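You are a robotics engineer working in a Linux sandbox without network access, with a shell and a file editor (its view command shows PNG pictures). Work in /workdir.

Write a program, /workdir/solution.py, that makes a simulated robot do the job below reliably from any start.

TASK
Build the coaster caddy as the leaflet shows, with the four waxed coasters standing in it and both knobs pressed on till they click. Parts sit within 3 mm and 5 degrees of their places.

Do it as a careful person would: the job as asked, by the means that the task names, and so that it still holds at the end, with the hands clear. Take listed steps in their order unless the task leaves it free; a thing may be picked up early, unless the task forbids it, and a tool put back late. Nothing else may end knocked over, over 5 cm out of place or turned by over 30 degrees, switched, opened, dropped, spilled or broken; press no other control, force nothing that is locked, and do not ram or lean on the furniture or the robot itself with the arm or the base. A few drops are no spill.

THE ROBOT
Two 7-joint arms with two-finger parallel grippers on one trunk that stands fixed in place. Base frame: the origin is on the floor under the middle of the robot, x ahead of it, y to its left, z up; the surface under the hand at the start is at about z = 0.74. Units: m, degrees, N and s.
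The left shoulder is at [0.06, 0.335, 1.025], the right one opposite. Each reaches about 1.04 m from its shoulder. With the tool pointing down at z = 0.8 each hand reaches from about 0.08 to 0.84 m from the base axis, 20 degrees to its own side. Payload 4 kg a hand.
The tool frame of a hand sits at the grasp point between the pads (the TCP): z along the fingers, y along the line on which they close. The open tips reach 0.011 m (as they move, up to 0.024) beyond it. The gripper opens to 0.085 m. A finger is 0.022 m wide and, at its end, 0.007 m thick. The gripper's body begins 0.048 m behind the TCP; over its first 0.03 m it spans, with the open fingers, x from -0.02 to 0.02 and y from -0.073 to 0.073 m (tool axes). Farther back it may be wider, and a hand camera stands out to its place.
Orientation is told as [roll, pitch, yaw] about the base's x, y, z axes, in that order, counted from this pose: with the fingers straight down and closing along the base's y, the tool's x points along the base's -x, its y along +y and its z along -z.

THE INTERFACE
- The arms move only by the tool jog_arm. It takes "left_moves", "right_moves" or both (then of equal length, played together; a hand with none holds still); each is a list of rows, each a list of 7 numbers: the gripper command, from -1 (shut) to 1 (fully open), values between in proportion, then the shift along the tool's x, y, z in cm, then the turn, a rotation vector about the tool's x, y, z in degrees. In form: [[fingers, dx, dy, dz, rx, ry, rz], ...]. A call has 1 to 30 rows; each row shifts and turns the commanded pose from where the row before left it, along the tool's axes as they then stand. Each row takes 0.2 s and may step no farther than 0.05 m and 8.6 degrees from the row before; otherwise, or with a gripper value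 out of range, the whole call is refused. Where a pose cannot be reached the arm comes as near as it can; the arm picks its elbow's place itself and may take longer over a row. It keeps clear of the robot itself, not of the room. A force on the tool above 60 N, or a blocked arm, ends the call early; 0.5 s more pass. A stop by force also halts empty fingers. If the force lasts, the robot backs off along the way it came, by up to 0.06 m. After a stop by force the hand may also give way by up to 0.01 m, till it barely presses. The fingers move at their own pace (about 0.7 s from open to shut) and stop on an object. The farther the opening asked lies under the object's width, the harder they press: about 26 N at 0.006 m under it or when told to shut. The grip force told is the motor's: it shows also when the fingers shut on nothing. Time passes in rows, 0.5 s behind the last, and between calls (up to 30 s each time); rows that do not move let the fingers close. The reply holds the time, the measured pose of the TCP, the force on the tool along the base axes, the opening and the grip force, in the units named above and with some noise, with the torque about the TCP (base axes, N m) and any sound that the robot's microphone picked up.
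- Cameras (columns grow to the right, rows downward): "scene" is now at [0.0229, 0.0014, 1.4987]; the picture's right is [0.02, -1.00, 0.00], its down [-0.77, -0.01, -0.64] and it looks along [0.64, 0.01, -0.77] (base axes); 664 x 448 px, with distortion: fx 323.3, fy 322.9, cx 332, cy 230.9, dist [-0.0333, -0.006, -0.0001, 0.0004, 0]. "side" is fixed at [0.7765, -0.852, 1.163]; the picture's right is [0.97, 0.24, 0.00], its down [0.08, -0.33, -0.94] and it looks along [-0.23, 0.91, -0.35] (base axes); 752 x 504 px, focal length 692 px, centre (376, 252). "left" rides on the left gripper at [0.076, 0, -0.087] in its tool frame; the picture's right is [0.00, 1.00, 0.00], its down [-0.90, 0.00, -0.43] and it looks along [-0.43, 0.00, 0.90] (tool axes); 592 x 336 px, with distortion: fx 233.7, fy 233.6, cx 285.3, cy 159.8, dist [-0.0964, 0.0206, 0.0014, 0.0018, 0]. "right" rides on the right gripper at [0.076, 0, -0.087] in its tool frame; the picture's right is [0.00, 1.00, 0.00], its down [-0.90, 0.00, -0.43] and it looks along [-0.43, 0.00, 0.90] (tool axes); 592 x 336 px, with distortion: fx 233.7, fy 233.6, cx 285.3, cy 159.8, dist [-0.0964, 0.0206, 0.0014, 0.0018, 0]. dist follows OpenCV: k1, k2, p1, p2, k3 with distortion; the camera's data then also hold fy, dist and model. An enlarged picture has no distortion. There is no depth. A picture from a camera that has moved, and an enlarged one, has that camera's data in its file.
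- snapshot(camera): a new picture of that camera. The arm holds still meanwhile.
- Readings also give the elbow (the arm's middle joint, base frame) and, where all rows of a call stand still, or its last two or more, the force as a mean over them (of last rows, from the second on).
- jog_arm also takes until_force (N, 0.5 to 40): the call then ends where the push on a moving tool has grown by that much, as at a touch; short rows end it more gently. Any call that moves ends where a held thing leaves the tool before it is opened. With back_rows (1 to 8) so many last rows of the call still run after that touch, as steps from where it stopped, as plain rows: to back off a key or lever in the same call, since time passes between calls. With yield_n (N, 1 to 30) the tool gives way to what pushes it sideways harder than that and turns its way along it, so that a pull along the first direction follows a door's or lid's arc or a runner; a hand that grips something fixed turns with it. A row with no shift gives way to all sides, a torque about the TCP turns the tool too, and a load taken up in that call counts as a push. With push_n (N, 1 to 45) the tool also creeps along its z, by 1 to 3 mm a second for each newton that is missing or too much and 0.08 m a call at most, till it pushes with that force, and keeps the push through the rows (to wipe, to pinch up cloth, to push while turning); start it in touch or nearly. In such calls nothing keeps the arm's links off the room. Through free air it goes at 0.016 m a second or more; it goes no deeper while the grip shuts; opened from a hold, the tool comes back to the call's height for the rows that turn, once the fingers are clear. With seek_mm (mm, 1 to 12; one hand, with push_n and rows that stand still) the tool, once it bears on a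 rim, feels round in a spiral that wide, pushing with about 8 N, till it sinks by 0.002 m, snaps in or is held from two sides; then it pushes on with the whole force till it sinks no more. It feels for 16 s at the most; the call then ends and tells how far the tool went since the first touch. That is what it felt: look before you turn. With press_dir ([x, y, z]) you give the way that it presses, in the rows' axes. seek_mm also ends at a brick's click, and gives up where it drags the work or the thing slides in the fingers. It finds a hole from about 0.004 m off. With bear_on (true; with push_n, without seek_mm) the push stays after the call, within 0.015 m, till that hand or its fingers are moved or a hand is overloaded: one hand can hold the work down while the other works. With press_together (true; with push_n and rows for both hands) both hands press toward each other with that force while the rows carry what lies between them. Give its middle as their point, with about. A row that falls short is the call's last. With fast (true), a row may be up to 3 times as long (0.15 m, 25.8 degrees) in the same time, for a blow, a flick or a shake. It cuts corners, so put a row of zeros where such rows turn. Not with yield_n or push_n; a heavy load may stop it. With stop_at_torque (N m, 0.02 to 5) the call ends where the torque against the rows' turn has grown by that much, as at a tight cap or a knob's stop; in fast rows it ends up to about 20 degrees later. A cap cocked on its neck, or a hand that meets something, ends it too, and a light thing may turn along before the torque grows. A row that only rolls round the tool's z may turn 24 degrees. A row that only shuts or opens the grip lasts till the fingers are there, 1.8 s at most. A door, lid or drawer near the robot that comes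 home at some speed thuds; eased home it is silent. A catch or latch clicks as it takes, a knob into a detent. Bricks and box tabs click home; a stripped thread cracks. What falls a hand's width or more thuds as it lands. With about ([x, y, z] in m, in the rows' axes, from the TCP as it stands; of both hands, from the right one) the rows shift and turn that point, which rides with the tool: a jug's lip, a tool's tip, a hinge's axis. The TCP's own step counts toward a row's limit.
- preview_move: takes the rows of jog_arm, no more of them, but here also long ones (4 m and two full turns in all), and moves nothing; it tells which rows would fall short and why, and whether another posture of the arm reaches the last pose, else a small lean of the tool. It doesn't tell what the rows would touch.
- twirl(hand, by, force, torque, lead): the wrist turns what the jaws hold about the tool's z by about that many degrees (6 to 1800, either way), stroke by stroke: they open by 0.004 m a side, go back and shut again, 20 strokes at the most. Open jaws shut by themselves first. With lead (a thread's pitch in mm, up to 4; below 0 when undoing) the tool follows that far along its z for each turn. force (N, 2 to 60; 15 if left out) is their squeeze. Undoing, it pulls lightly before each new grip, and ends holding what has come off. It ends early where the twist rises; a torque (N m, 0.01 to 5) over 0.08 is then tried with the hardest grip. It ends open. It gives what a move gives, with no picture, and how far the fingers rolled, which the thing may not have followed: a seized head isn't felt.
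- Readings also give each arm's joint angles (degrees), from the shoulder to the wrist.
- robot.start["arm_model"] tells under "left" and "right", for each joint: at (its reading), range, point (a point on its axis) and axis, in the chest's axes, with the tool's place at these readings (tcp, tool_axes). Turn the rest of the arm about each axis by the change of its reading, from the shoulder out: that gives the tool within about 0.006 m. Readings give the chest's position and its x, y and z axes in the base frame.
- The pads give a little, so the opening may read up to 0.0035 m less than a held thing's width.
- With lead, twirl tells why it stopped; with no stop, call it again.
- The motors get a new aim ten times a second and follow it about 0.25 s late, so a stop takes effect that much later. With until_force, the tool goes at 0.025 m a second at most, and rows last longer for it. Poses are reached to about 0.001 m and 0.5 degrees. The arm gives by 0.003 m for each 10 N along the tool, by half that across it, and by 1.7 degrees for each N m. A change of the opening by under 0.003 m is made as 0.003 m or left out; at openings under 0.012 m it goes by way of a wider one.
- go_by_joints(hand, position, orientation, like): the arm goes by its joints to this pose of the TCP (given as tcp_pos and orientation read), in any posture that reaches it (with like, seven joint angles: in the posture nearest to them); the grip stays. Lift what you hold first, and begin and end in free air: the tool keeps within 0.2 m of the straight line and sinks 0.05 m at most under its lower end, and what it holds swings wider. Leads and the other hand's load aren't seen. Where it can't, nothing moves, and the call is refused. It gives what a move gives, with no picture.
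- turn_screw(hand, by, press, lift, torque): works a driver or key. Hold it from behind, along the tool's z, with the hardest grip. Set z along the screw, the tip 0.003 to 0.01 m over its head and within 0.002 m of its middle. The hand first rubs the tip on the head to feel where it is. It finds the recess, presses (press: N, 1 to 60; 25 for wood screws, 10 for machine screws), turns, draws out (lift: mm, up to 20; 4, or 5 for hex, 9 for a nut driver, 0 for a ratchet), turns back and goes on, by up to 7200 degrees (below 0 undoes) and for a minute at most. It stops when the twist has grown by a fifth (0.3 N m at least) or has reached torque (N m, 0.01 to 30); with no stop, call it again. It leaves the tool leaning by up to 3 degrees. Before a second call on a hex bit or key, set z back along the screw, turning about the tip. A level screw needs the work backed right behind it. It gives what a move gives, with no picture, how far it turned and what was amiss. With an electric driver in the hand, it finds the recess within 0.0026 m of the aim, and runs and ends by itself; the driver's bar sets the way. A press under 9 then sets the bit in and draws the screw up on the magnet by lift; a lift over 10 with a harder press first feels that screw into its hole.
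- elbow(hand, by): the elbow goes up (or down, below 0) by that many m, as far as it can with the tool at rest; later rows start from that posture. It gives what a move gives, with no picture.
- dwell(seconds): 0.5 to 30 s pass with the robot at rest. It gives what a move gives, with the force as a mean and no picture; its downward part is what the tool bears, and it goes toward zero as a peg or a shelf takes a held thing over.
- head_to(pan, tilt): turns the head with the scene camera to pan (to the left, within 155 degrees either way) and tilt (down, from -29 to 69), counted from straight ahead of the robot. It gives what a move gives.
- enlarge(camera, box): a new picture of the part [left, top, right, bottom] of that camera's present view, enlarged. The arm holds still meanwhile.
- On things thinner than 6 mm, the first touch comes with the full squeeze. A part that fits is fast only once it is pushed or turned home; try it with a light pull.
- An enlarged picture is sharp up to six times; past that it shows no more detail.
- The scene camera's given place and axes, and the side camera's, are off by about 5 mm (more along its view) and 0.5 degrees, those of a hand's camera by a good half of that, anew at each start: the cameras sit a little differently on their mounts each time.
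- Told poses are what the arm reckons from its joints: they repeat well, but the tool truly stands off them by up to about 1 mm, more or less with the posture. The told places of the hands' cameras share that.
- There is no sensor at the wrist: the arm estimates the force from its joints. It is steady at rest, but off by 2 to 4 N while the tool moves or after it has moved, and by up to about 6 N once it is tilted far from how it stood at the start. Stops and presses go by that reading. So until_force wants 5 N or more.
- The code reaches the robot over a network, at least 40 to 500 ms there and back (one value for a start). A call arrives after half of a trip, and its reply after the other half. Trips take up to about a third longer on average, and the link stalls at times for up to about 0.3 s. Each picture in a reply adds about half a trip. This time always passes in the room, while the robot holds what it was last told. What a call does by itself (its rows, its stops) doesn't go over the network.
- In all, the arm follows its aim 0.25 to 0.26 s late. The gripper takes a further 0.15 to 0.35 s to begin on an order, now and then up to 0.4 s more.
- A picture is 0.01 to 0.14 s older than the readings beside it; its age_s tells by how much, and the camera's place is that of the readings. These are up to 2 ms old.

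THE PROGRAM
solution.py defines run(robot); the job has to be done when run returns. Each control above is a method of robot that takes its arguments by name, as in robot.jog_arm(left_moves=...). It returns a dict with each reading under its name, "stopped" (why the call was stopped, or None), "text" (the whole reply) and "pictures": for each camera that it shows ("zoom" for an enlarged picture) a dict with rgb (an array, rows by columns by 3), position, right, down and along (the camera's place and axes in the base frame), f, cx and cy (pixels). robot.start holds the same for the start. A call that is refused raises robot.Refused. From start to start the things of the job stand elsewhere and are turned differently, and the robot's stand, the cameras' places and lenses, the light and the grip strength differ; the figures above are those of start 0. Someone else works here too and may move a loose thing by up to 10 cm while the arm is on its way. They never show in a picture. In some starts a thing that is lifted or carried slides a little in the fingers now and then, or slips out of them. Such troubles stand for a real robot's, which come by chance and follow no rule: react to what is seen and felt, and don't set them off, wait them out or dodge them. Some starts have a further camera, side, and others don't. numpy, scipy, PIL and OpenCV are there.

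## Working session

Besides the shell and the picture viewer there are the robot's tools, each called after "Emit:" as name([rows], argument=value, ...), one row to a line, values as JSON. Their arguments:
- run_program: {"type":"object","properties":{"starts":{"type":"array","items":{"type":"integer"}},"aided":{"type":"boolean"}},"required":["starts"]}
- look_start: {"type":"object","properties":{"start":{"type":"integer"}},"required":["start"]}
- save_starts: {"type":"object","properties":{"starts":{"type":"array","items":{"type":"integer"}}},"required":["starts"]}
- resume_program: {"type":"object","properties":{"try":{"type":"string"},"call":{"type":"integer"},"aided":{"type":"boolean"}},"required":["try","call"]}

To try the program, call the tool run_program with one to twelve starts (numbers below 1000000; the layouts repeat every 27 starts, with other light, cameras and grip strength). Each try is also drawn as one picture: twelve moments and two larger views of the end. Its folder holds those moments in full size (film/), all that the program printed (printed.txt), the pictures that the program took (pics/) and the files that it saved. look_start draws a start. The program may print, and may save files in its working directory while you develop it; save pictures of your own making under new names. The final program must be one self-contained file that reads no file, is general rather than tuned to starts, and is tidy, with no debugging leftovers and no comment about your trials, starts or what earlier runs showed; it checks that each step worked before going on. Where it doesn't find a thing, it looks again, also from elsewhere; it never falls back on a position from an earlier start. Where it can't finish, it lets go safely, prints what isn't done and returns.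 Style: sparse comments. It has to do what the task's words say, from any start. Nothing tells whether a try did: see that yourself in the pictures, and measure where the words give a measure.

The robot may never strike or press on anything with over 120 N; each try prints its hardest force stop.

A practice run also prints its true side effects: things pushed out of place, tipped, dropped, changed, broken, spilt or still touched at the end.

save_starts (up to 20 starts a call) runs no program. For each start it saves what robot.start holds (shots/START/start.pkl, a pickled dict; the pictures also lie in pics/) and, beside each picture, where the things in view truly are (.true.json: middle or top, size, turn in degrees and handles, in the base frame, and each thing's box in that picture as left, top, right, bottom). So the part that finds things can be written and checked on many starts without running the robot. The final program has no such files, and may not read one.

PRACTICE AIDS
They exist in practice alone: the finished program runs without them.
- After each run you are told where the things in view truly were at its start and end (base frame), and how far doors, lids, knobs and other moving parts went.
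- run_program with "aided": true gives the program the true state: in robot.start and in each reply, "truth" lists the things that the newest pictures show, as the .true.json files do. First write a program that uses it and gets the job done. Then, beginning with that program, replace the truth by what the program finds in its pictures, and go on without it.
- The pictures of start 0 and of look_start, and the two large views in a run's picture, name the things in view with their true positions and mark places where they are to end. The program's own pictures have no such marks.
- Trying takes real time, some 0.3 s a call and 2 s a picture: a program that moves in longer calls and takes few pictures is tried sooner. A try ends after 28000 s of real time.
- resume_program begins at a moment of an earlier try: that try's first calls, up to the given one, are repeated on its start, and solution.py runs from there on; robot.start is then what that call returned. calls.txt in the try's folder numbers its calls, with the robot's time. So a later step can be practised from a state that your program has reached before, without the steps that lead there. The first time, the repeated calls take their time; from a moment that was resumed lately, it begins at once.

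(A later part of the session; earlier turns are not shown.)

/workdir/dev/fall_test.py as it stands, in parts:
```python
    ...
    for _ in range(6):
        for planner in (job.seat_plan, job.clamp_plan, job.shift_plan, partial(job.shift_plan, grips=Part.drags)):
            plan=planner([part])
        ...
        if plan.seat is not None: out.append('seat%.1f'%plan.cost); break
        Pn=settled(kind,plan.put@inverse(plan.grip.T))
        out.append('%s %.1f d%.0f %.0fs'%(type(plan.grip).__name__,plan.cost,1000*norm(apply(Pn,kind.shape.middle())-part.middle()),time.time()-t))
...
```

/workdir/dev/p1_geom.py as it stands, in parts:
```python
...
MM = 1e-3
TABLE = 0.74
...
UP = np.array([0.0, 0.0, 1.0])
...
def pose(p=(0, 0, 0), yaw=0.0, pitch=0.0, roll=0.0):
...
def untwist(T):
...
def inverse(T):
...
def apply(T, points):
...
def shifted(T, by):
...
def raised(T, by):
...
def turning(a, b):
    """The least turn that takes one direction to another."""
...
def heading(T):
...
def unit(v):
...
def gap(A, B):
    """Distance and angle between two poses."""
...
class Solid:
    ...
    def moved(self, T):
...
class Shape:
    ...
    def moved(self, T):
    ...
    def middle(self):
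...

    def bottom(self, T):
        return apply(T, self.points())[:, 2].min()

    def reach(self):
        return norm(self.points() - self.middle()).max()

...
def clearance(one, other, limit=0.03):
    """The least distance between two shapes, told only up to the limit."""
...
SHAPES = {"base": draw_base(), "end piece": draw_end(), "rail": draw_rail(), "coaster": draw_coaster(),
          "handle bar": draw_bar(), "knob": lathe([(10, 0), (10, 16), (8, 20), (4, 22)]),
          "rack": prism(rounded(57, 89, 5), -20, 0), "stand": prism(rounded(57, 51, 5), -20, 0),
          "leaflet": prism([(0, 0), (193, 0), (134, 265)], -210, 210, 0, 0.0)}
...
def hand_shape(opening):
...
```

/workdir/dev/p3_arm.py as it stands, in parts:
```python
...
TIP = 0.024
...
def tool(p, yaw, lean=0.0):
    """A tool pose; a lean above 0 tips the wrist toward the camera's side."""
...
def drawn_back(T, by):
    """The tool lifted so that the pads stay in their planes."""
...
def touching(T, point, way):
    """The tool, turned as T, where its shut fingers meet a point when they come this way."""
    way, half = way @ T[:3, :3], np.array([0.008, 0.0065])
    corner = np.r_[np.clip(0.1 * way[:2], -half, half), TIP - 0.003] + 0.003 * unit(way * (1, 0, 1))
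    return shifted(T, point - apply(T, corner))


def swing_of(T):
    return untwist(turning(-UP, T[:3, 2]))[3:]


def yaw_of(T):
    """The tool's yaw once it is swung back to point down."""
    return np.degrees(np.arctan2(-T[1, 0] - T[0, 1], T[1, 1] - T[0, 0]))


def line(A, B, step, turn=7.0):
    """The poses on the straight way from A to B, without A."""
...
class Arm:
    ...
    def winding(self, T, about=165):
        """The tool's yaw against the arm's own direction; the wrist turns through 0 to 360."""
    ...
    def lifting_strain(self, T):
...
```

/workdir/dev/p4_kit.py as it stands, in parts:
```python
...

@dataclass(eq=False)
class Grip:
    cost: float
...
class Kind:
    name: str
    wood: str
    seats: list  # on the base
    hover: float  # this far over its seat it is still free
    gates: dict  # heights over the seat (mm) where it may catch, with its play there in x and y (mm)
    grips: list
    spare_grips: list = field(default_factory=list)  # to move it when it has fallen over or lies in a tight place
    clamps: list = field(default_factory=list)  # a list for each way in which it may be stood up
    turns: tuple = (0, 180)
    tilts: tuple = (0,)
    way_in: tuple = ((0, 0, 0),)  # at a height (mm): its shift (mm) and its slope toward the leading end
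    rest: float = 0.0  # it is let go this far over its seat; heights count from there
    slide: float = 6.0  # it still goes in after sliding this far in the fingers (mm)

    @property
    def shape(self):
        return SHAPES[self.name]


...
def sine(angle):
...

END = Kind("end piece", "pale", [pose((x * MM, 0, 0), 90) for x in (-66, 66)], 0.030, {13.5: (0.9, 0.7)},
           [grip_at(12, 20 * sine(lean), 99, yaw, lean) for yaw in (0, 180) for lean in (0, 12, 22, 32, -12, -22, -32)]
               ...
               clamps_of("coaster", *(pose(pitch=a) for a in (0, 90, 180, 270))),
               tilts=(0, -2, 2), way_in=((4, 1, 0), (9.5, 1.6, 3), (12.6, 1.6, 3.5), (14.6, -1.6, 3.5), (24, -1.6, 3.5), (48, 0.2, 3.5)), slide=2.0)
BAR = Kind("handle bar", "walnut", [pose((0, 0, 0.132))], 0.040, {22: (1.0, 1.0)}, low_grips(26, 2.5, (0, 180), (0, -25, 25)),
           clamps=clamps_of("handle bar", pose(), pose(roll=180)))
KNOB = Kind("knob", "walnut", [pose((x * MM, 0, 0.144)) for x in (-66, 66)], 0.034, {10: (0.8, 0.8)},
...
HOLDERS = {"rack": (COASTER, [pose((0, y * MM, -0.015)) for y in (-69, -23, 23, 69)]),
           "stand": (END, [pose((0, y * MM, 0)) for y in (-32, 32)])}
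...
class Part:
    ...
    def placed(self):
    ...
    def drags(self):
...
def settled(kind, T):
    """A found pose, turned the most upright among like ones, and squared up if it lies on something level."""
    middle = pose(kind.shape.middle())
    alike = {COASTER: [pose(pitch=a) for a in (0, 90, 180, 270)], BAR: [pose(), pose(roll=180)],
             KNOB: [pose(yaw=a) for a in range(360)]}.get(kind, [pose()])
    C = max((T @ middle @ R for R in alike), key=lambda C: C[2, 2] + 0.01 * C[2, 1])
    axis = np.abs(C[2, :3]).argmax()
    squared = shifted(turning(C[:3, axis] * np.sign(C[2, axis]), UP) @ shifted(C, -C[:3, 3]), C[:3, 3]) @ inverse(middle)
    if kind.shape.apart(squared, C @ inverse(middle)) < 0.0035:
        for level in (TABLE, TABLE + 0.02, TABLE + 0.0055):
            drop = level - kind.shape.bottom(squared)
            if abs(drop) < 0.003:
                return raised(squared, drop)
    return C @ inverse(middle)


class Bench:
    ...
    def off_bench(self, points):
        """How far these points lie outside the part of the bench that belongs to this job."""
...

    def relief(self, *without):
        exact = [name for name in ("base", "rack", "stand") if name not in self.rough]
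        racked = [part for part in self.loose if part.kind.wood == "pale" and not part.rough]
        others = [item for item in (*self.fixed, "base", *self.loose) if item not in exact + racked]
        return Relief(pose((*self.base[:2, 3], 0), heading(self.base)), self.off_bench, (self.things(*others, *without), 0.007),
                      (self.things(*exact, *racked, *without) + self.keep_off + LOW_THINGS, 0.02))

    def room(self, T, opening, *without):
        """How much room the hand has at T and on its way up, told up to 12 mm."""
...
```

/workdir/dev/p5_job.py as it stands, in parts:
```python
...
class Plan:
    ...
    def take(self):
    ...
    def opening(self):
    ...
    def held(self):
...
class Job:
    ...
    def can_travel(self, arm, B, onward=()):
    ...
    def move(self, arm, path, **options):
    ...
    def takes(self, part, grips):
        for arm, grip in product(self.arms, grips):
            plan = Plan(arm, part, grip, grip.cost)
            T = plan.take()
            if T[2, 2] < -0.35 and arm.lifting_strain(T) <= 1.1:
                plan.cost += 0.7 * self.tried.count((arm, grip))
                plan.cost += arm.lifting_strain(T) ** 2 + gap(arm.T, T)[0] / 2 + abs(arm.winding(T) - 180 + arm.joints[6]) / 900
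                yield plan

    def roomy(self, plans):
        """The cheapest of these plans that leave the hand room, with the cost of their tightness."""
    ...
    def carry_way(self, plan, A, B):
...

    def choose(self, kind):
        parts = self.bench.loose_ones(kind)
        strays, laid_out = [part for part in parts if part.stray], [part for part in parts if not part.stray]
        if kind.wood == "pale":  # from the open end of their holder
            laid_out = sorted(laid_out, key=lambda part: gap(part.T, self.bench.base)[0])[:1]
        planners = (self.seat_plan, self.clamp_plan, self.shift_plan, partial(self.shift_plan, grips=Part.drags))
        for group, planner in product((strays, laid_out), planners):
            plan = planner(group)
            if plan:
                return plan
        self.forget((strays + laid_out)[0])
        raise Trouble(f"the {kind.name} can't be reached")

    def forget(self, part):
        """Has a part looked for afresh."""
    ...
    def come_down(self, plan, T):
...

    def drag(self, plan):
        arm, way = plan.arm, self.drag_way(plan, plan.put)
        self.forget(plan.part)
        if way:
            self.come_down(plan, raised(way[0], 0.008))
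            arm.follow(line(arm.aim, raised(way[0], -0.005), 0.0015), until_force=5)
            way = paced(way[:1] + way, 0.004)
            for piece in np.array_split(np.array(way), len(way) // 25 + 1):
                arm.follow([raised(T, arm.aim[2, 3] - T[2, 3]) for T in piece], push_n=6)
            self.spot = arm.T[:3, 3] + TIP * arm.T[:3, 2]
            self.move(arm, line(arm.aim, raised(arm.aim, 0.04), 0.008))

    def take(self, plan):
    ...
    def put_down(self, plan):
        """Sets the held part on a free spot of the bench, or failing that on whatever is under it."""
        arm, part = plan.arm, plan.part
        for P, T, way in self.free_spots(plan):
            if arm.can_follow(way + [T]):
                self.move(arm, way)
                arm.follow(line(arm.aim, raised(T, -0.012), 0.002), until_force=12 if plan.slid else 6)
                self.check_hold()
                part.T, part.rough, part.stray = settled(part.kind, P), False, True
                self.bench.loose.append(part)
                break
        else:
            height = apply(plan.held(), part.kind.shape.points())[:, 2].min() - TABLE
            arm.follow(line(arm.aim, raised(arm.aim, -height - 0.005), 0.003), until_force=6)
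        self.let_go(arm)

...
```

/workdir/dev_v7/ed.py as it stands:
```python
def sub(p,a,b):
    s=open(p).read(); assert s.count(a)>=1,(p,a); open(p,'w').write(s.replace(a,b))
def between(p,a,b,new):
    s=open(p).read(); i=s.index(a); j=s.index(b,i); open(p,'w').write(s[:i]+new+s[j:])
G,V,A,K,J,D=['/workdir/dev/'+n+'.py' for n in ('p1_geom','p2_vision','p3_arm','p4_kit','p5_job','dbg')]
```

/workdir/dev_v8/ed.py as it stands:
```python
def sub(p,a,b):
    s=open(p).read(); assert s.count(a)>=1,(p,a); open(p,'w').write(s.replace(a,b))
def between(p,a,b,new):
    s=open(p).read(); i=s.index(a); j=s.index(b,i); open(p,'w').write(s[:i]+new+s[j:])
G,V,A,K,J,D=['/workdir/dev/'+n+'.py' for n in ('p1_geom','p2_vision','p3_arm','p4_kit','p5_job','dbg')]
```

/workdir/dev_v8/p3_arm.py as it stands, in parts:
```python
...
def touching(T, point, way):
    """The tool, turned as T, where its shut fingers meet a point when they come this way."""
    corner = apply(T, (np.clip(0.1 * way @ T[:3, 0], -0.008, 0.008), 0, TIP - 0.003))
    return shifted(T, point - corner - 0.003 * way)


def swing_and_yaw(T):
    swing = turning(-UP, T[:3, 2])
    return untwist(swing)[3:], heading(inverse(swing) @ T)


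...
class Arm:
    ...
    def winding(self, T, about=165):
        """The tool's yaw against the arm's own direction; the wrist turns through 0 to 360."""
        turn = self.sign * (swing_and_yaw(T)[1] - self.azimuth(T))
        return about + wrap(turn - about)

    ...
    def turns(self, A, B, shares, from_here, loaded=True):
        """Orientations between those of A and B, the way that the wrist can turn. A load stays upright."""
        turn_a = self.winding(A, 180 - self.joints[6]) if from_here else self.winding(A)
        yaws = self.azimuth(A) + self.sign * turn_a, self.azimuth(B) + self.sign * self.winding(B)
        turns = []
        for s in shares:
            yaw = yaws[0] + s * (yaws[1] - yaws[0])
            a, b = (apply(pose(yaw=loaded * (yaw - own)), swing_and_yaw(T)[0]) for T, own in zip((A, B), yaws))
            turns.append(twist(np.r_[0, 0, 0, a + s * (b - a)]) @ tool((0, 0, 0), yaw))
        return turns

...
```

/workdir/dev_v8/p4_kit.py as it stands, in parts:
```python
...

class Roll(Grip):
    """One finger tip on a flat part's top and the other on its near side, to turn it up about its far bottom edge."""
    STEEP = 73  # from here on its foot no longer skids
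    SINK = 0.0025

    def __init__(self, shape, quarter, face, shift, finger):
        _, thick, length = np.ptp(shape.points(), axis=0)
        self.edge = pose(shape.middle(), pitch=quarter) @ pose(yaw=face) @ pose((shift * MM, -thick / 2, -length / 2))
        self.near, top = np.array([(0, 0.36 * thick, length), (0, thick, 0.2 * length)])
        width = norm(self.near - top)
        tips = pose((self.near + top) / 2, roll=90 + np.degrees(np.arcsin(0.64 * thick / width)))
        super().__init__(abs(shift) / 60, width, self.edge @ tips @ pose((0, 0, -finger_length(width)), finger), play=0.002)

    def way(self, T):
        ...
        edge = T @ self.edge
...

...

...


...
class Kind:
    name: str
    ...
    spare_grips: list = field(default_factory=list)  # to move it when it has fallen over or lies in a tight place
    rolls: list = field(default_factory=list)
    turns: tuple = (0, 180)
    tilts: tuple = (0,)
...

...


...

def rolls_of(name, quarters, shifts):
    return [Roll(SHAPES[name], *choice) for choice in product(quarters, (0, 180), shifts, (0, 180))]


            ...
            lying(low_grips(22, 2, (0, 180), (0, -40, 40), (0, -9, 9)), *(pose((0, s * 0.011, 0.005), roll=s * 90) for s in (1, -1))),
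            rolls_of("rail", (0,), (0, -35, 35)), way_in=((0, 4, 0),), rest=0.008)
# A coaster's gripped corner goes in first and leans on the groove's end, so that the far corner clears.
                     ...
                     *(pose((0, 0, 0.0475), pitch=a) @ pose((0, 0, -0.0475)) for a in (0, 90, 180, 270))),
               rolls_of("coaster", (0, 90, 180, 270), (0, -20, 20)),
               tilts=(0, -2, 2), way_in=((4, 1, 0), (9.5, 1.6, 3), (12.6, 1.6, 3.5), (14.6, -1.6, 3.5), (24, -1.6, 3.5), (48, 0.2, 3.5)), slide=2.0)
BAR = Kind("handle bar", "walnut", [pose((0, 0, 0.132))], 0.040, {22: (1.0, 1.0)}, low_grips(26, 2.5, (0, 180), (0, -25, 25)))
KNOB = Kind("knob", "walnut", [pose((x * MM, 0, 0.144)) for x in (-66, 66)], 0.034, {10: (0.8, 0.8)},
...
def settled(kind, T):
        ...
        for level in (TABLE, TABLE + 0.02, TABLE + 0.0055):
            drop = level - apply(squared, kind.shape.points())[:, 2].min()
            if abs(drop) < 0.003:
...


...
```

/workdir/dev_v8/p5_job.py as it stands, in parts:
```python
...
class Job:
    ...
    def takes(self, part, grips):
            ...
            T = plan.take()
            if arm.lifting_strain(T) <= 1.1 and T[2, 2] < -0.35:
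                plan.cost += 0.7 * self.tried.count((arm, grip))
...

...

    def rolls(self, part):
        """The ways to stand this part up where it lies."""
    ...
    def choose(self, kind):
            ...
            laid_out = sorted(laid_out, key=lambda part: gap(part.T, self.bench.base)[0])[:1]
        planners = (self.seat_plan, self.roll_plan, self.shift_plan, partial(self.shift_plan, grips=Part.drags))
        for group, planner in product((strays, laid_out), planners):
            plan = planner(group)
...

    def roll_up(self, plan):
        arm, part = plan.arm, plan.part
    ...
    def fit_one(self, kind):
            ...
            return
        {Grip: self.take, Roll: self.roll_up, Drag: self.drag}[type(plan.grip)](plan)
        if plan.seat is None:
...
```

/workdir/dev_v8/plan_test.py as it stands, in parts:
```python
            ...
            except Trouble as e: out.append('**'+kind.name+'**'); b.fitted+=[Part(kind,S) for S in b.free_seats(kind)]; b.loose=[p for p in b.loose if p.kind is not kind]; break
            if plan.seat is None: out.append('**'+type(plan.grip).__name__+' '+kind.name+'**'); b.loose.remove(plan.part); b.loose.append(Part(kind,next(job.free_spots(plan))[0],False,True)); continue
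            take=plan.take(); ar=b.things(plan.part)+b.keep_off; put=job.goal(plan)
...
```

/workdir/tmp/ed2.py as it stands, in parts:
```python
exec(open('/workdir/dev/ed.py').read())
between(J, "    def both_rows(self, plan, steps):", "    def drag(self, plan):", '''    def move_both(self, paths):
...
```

```bash
cd /workdir; cp -r dev dev_clamp; cp dev_v8/p[1345]_*.py dev/
cat > tmp/ed1.py <<'E'
exec(open('/workdir/dev/ed.py').read())
sub(A, '''    corner = apply(T, (np.clip(0.1 * way @ T[:3, 0], -0.008, 0.008), 0, TIP - 0.003))
    return shifted(T, point - corner - 0.003 * way)
''', '''    way, half = way @ T[:3, :3], np.array([0.008, 0.0065])
    corner = np.r_[np.clip(0.1 * way[:2], -half, half), TIP - 0.003] + 0.003 * unit(way * (1, 0, 1))
    return shifted(T, point - apply(T, corner))
''')
sub(A, '''def swing_and_yaw(T):
    swing = turning(-UP, T[:3, 2])
    return untwist(swing)[3:], heading(inverse(swing) @ T)
''', '''def swing_of(T):
    return untwist(turning(-UP, T[:3, 2]))[3:]


def yaw_of(T):
    """The tool's yaw once it is swung back to point down."""
    return np.degrees(np.arctan2(-T[1, 0] - T[0, 1], T[1, 1] - T[0, 0]))
''')
sub(A, "swing_and_yaw(T)[1]", "yaw_of(T)")
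sub(A, "swing_and_yaw(T)[0]", "swing_of(T)")
sub(G, '''    def reach(self):''', '''    def bottom(self, T):
        return apply(T, self.points())[:, 2].min()

    def reach(self):''')
sub(K, "drop = level - apply(squared, kind.shape.points())[:, 2].min()", "drop = level - kind.shape.bottom(squared)")
between(K, "class Roll(Grip):", "@dataclass(eq=False)\nclass Kind:", '''class Pivot(Grip):
    """Shut fingers against the near side of a flat part, to turn it up against a holder's side."""
    BITE = 0.004

    def __init__(self, part, wall, along, turned, cost):
        _, thick, length = np.ptp(part.kind.shape.points(), axis=0)
        x, y, _ = apply(inverse(wall), part.middle())
        self.out = wall[:3, 1]
        self.stood = wall @ pose((x, thick / 2, 0), 180 * (part.T[2, 1] > 0))
        tips = [apply(wall @ leaning(thick, angle), (along, thick / 2, length - self.BITE)) for angle in np.linspace(90, 0, 28)]
        self.way = [touching(wall @ turned, tip, -unit(self.out + UP)) for tip in tips]
        start = shifted(self.way[0], (y - length / 2 + self.BITE + 0.01) * self.out)
        super().__init__(cost, 0.0, inverse(part.T) @ start, play=0.0)


def leaning(thick, angle):
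    """How a part that stands against a wall moves as it leans out, with its foot in the corner."""
    return pose((0, thick * sine(90 - angle), 0), roll=-angle) @ pose((0, -thick, 0))


''')
sub(K, "    rolls: list = field(default_factory=list)\n", "")
sub(K, '''    slide: float = 6.0  # it still goes in after sliding this far in the fingers (mm)
''', '''    slide: float = 6.0  # it still goes in after sliding this far in the fingers (mm)
    pivots: tuple = ()  # if it has fallen flat: how far inside a holder's corner it may be stood up (mm)
''')
between(K, "def rolls_of(", "END = Kind(", "")
sub(K, 'rolls_of("rail", (0,), (0, -35, 35)), way_in=((0, 4, 0),), rest=0.008)', 'way_in=((0, 4, 0),), rest=0.008, pivots=(-25, -5))')
sub(K, '''               rolls_of("coaster", (0, 90, 180, 270), (0, -20, 20)),
               tilts=(0, -2, 2), way_in=((4, 1, 0), (9.5, 1.6, 3), (12.6, 1.6, 3.5), (14.6, -1.6, 3.5), (24, -1.6, 3.5), (48, 0.2, 3.5)), slide=2.0)
''', '''               way_in=((4, 1, 0), (9.5, 1.6, 3), (12.6, 1.6, 3.5), (14.6, -1.6, 3.5), (24, -1.6, 3.5), (48, 0.2, 3.5)),
               tilts=(0, -2, 2), slide=2.0, pivots=(10, 30, 50, 70))
''')
sub(K, '''    def relief(self, *without):''', '''    def walls(self):
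        """The holders' sides: frames with x along their foot and y outward, each with half its length."""
        for name, quarter in product(HOLDERS, range(4)):
            half, out = np.roll(SHAPES[name].points().max(0)[:2], quarter)
            yield self.fixed[name] @ pose(yaw=90 * quarter) @ pose((0, out, -0.02)), half - 0.005

    def wall_places(self, kind, down):
        """The poses of a part that lies as given, next to a holder and ready to be stood up against it."""
        length = np.ptp(kind.shape.points()[:, 2])
        places = [wall @ pose((side * (half - inside * MM), length / 2 + 0.005, 0), yaw) @ down
                  for (wall, half), inside, side, yaw in product(self.walls(), kind.pivots, (1, -1), range(0, 360, 90))]
        return [P for P in places if any(self.walls_at(kind, P))]

    def walls_at(self, kind, T):
        """The walls against which a part that lies at T can be stood up, each with the place to push at."""
        thick = np.ptp(kind.shape.points()[:, 1])
        for wall, half in self.walls():
            points = apply(inverse(wall) @ T, kind.shape.points())
            (left, off, _), (right, _, top) = np.maximum(points.min(0), -half), np.minimum(points.max(0), half)
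            if (kind.pivots and -0.004 < off < 0.016 and right - left > 0.04 and top < thick + 0.004
                    and settled(kind, wall @ inverse(wall @ leaning(thick, 90)) @ T)[2, 2] > 0.98):
                yield wall, (left + right) / 2

    def relief(self, *without):''')
sub(J, '''            if arm.lifting_strain(T) <= 1.1 and T[2, 2] < -0.35:''', '''            if T[2, 2] < -0.35 and arm.lifting_strain(T) <= 1.1:''')
between(J, "    def rolls(self, part):", "    def choose(self, kind):", '''    def as_if(self, part, T, planner):
        """What a planner would give if the part lay at T."""
        before, part.T = part.T, settled(part.kind, T)
        found = planner(part)
        part.T = before
        return found

    def upright_takes(self, part):
        return self.roomy(self.takes(part, [grip for grip in part.kind.grips + part.kind.spare_grips if grip.down[2, 2] > 0.9]))

    def pivots(self, part):
        """The ways to stand this part up where it lies."""
        grips = [Pivot(part, wall, along, pose(roll=-away) @ pose(pitch=aside) @ tool((0, 0, 0), yaw), abs(aside) / 50)
                 for wall, along in self.bench.walls_at(part.kind, part.T)
                 for yaw, away, aside in product(range(0, 360, 90), (4, 14), (0, 20, -20))]
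        things, found = self.bench.things(part) + self.bench.keep_off, []
        for plan in self.roomy(self.takes(part, grips)):
            way = plan.grip.way[::9]
            if all(plan.arm.lifting_strain(T) < 1 and clearance(hand_shape(0.0).moved(T), things, 0.002) > 0.001 for T in way):
                found.append(plan)
        return found if found and self.as_if(part, found[0].grip.stood, self.upright_takes) else []

    def pivot_plan(self, parts):
        for plan in sorted((plan for part in parts for plan in self.pivots(part)), key=lambda plan: plan.cost):
            way = [plan.take()] + plan.grip.way
            if self.can_travel(plan.arm, drawn_back(way[0], 0.06), way + [raised(way[-1], 0.08)]):
                return plan
        return None

    def next_plans(self, part):
        """The ways to fit this part, or to stand it up if it has fallen over."""
        return self.plans(part) if part.T[2, 2] > 0.9 else self.pivots(part) or self.upright_takes(part)

    def drag_way(self, plan, B):
        """The tool's level way to over B, straight or along the bench's front; None if something would be met."""
        A, row, shares = plan.take(), self.bench.row, np.linspace(0, 1, 17)
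        things, part, hand = self.bench.things(plan.part), plan.part.placed().moved(inverse(A)), hand_shape(plan.opening())
        least = clearance(part.moved(A), things, 0.004) - 0.001
        turns = plan.arm.turns(A, B, shares, False)
        if gap(*turns[:2])[1] > 100 / 16:
            return None
        B = raised(B, (A - B)[2, 3])
        for lane in (None, -0.12, -0.14, -0.16, -0.18, -0.2):
            a, b = (T if lane is None else shifted(T, row[:3, 1] * (lane - apply(inverse(row), T[:3, 3])[1])) for T in (A, B))
            way = line(A, a, 0.01) + [shifted(R, (a + s * (b - a))[:3, 3]) for R, s in zip(turns, shares)] + line(b, B, 0.01)
            if all(clearance(part.moved(T), things, 0.004) > least for T in way):
                return [A] + way if all(clearance(hand.moved(T), things, 0.004) > 0 for T in way) else None
        return None

    def free_spots(self, plan, anywhere):
        """Places to set the part down, the handiest first, from where it gets on; each with the tool's pose and way there."""
        arm, kind, bench, dragged = plan.arm, plan.part.kind, self.bench, isinstance(plan.grip, Drag)
        A, G = (plan.take(), inverse(plan.grip.T)) if plan.G is None else (arm.aim, plan.G)
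        down = settled(kind, plan.grip.down)
        down = pose(yaw=-np.degrees(np.arctan2(down[1, 0], down[0, 0]))) @ down @ inverse(settled(kind, plan.grip.down)) @ plan.grip.down
        down = shifted(down, -np.r_[apply(down, kind.shape.middle())[:2], kind.shape.bottom(down)])
        by_walls = bench.wall_places(kind, down)
        free = [bench.row @ pose((u * MM, v * MM, 0), yaw) @ down
                for u, v, yaw in product(range(-480, 130, 30), range(-190, 100, 30), range(0, 360, 30)) if anywhere or not by_walls]
        things, load, tried, found = bench.things(plan.part) + bench.keep_off, plan.load(), [A], 0
        for places, margin, apart in ((by_walls, 0.004, 0.015), (free, 0.025, 0.09), (free, 0.01, 0.09)):
            spots = [(2 * arm.lifting_strain(T) ** 2 + gap(A, T)[0] * 2 + abs(arm.winding(T) - arm.winding(A)) / 300, P, T)
                     for P, T in ((P, P @ inverse(G)) for P in places)]
            for cost, P, T in sorted(spots, key=lambda spot: spot[0]):
                if found == 6 or len(tried) == 40:
                    return
                if (cost < 3.5 and all(distance > apart or angle > 25 for distance, angle in (gap(T, other) for other in tried))
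                        and bench.off_bench(apply(T, load.points())).max() < -0.02 and clearance(load.moved(T), things) > margin
                        and bench.room(T, plan.opening(), plan.part) > margin / 3):
                    tried.append(T)
                    way = self.drag_way(plan, T) if dragged else True
                    if way and (anywhere and places is free and by_walls or self.as_if(plan.part, P, self.next_plans)):
                        found += 1
                        yield P, T, way if dragged else self.carry_way(plan, A, T)[0]

    def shift_plan(self, parts, dragged=False, anywhere=False):
        """A way to bring one of these parts to where it can be taken for fitting, or stood up."""
        plans = [plan for part in parts
                 for plan in self.roomy(self.takes(part, part.drags() if dragged else part.kind.grips + part.kind.spare_grips))]
        for plan in sorted(plans, key=lambda plan: plan.cost)[:8]:
            for _, plan.put, way in self.free_spots(plan, anywhere):
                if self.can_travel(plan.arm, drawn_back(plan.take(), 0.06), [plan.take()] + way + [plan.put]):
                    return plan
        return None

''')
sub(J, "        planners = (self.seat_plan, self.roll_plan, self.shift_plan, partial(self.shift_plan, grips=Part.drags))\n",
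"""        planners = [self.seat_plan, self.pivot_plan]
        planners += [partial(self.shift_plan, dragged=dragged, anywhere=anywhere) for anywhere, dragged in product((False, True), repeat=2)]
""")
between(J, "    def roll_up(self, plan):", "    def drag(self, plan):", '''    def pivot(self, plan):
        arm, part, grip = plan.arm, plan.part, plan.grip
        self.forget(part)
        self.come_down(plan, plan.take())
        idle = arm.force
        self.move(arm, line(arm.aim, grip.way[0], 0.002))
        if (arm.force - idle) @ grip.out > 2.5:
            self.move(arm, grip.way)
            part.T = grip.stood
            self.bench.loose.append(part)
            self.spot = part.middle()
        self.move(arm, line(arm.aim, raised(arm.aim, 0.01), 0.002) + [raised(arm.aim, z) for z in (0.02, 0.035, 0.05)])

''')
sub(J, "Roll: self.roll_up", "Pivot: self.pivot")
sub(J, "        for P, T, way in self.free_spots(plan):\n            if arm.can_follow", "        for P, T, way in self.free_spots(plan, True):\n            if arm.can_follow")
sub(J, "height = apply(plan.held(), part.kind.shape.points())[:, 2].min() - TABLE", "height = part.kind.shape.bottom(plan.held()) - TABLE")
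E
python3 tmp/ed1.py; ./mk.sh; sed -i 's/for planner in (job.seat_plan, job.clamp_plan, job.shift_plan, partial(job.shift_plan, grips=Part.drags)):/for planner in [job.seat_plan, job.pivot_plan]+[partial(job.shift_plan, dragged=d, anywhere=a) for a, d in product((False, True), repeat=2)]:/; s/Pn=settled(kind,plan.put@inverse(plan.grip.T))/Pn=plan.grip.stood if isinstance(plan.grip,Pivot) else settled(kind,plan.put@inverse(plan.grip.T))/' dev/fall_test.py; sed -i 's/job.free_spots(plan))/job.free_spots(plan,False))/' dev/plan_test.py
(timeout 300 python3 dev/fall_test.py c $(seq 0 26) > tmp/fc.txt 2>&1 &) ; timeout 300 python3 dev/fall_test.py r $(seq 0 26) > tmp/fr.txt 2>&1; cat tmp/fc.txt tmp/fr.txt
```

```text
2298 solution.py
0 [454.  48.] **NONE** 0s
1 [357.  53.] **NONE** 0s
2 [476. -19.] Drag -0.6 d93 2s Pivot 0.5 d60 2s seat5.2 4s
3 [370. 134.] Drag -0.7 d60 2s Pivot 0.5 d60 2s seat4.7 5s
4 [428. 211.] Pivot 0.5 d59 0s seat5.1 2s
5 [306.  84.] **NONE** 0s
6 [369.  71.] Drag -0.7 d102 2s Pivot 0.5 d60 2s seat4.7 5s
7 [359. 128.] **NONE** 0s
8 [328. -44.] Drag -0.6 d50 2s Pivot 0.4 d60 3s seat4.4 5s
9 [401. 102.] **NONE** 0s
10 [405. 165.] Drag -0.7 d23 2s Pivot 0.5 d60 3s seat4.4 4s
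11 [419. 210.] Drag -0.7 d15 2s Pivot 0.5 d60 3s seat3.0 4s
12 [304. 115.] **NONE** 0s
13 [296.  82.] Drag -0.6 d30 2s Pivot 0.5 d60 2s seat4.5 5s
14 [472. -18.] Drag -0.6 d91 2s Pivot 0.4 d60 3s seat3.2 5s
15 [325. -45.] Pivot 0.4 d61 0s seat4.6 3s
16 [353.  27.] Drag -0.6 d22 2s Pivot 0.4 d60 2s seat4.8 5s
17 [316. 172.] **NONE** 0s
18 [278. 143.] **NONE** 0s
19 [475.  23.] Drag -0.6 d35 2s Pivot 0.5 d60 2s seat5.9 4s
20 [352. 123.] **NONE** 0s
21 [300.  21.] Drag -0.6 d26 2s Pivot 0.4 d60 2s seat4.8 4s
22 [460.  38.] **NONE** 0s
23 [359. 144.] **NONE** 0s
24 [266. 150.] Drag -0.6 d60 2s Pivot 0.5 d60 2s seat4.6 4s
25 [410. 140.] **NONE** 0s
26 [338. -48.] **NONE** 0s
0 [613. -42.] Drag 0.3 d92 11s Grip 0.5 d80 14s Pivot 0.4 d16 15s seat3.5 19s
1 [406.  49.] Grip 0.8 d403 2s Pivot 0.4 d13 3s seat1.0 4s
2 [468. -27.] Grip 0.8 d384 4s Pivot 0.4 d16 5s seat2.6 7s
3 [456.  65.] Grip 1.1 d57 2s Pivot 0.5 d16 3s seat1.2 4s
4 [409.  90.] Grip 0.5 d459 2s Pivot 0.6 d16 3s seat1.1 5s
5 [424. -32.] Drag -0.4 d163 13s Grip 0.5 d102 15s Pivot 1.0 d13 16s seat1.1 17s
6 [369.  68.] Grip 0.8 d352 2s Pivot 0.4 d16 2s seat1.2 4s
7 [376.  46.] Grip 0.5 d424 2s Pivot 0.8 d13 3s seat0.9 4s
8 [ 292. -195.] Grip 2.3 d303 5s Pivot 0.5 d13 5s seat1.3 7s
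9 [411.  48.] Grip 0.8 d344 2s Pivot 3.0 d13 2s seat0.9 3s
10 [443.  -6.] Grip 4.2 d305 4s Pivot 0.4 d13 4s seat1.3 5s
11 [356. 243.] Grip 0.6 d525 2s Pivot 0.4 d16 3s seat1.6 5s
12 [352.  40.] Grip 1.1 d435 4s Pivot 0.5 d13 5s seat1.3 6s
13 [293.  30.] Grip 0.5 d65 2s Pivot 0.5 d16 2s seat1.3 3s
14 [534. -21.] Grip 1.2 d378 4s Pivot 1.0 d13 5s seat1.1 6s
15 [279.  43.] Grip 0.5 d142 1s Pivot 0.5 d13 2s seat0.7 3s
16 [343.  43.] Grip 0.5 d94 1s Pivot 0.5 d13 2s seat1.1 3s
17 [412. 128.] Grip 2.1 d291 8s Pivot 2.2 d13 9s seat2.6 11s
18 [340.  19.] Pivot 0.5 d18 0s seat1.0 2s
19 [514.  41.] Grip 1.1 d78 12s Grip 0.5 d0 20s Drag -0.6 d88 25s Pivot 1.8 d13 25s seat1.7 26s
20 [304.  61.] Grip 0.5 d314 1s Pivot 1.9 d16 2s seat1.4 3s
21 [318. -19.] Grip 1.1 d495 2s Pivot 0.3 d13 2s seat0.8 3s
22 [453.  18.] Grip 0.5 d77 2s Pivot 1.0 d13 2s seat1.1 3s
23 [338. 122.] Grip 0.5 d85 1s Pivot 0.5 d13 1s seat0.7 2s
24 [234.  61.] Grip 0.6 d515 1s Pivot 0.3 d13 2s seat1.0 3s
25 [443. -26.] Grip 1.0 d346 2s Pivot 0.3 d13 2s seat1.0 3s
26 [283.   7.] Grip 0.5 d77 1s Pivot 1.4 d13 2s seat0.9 4s
```

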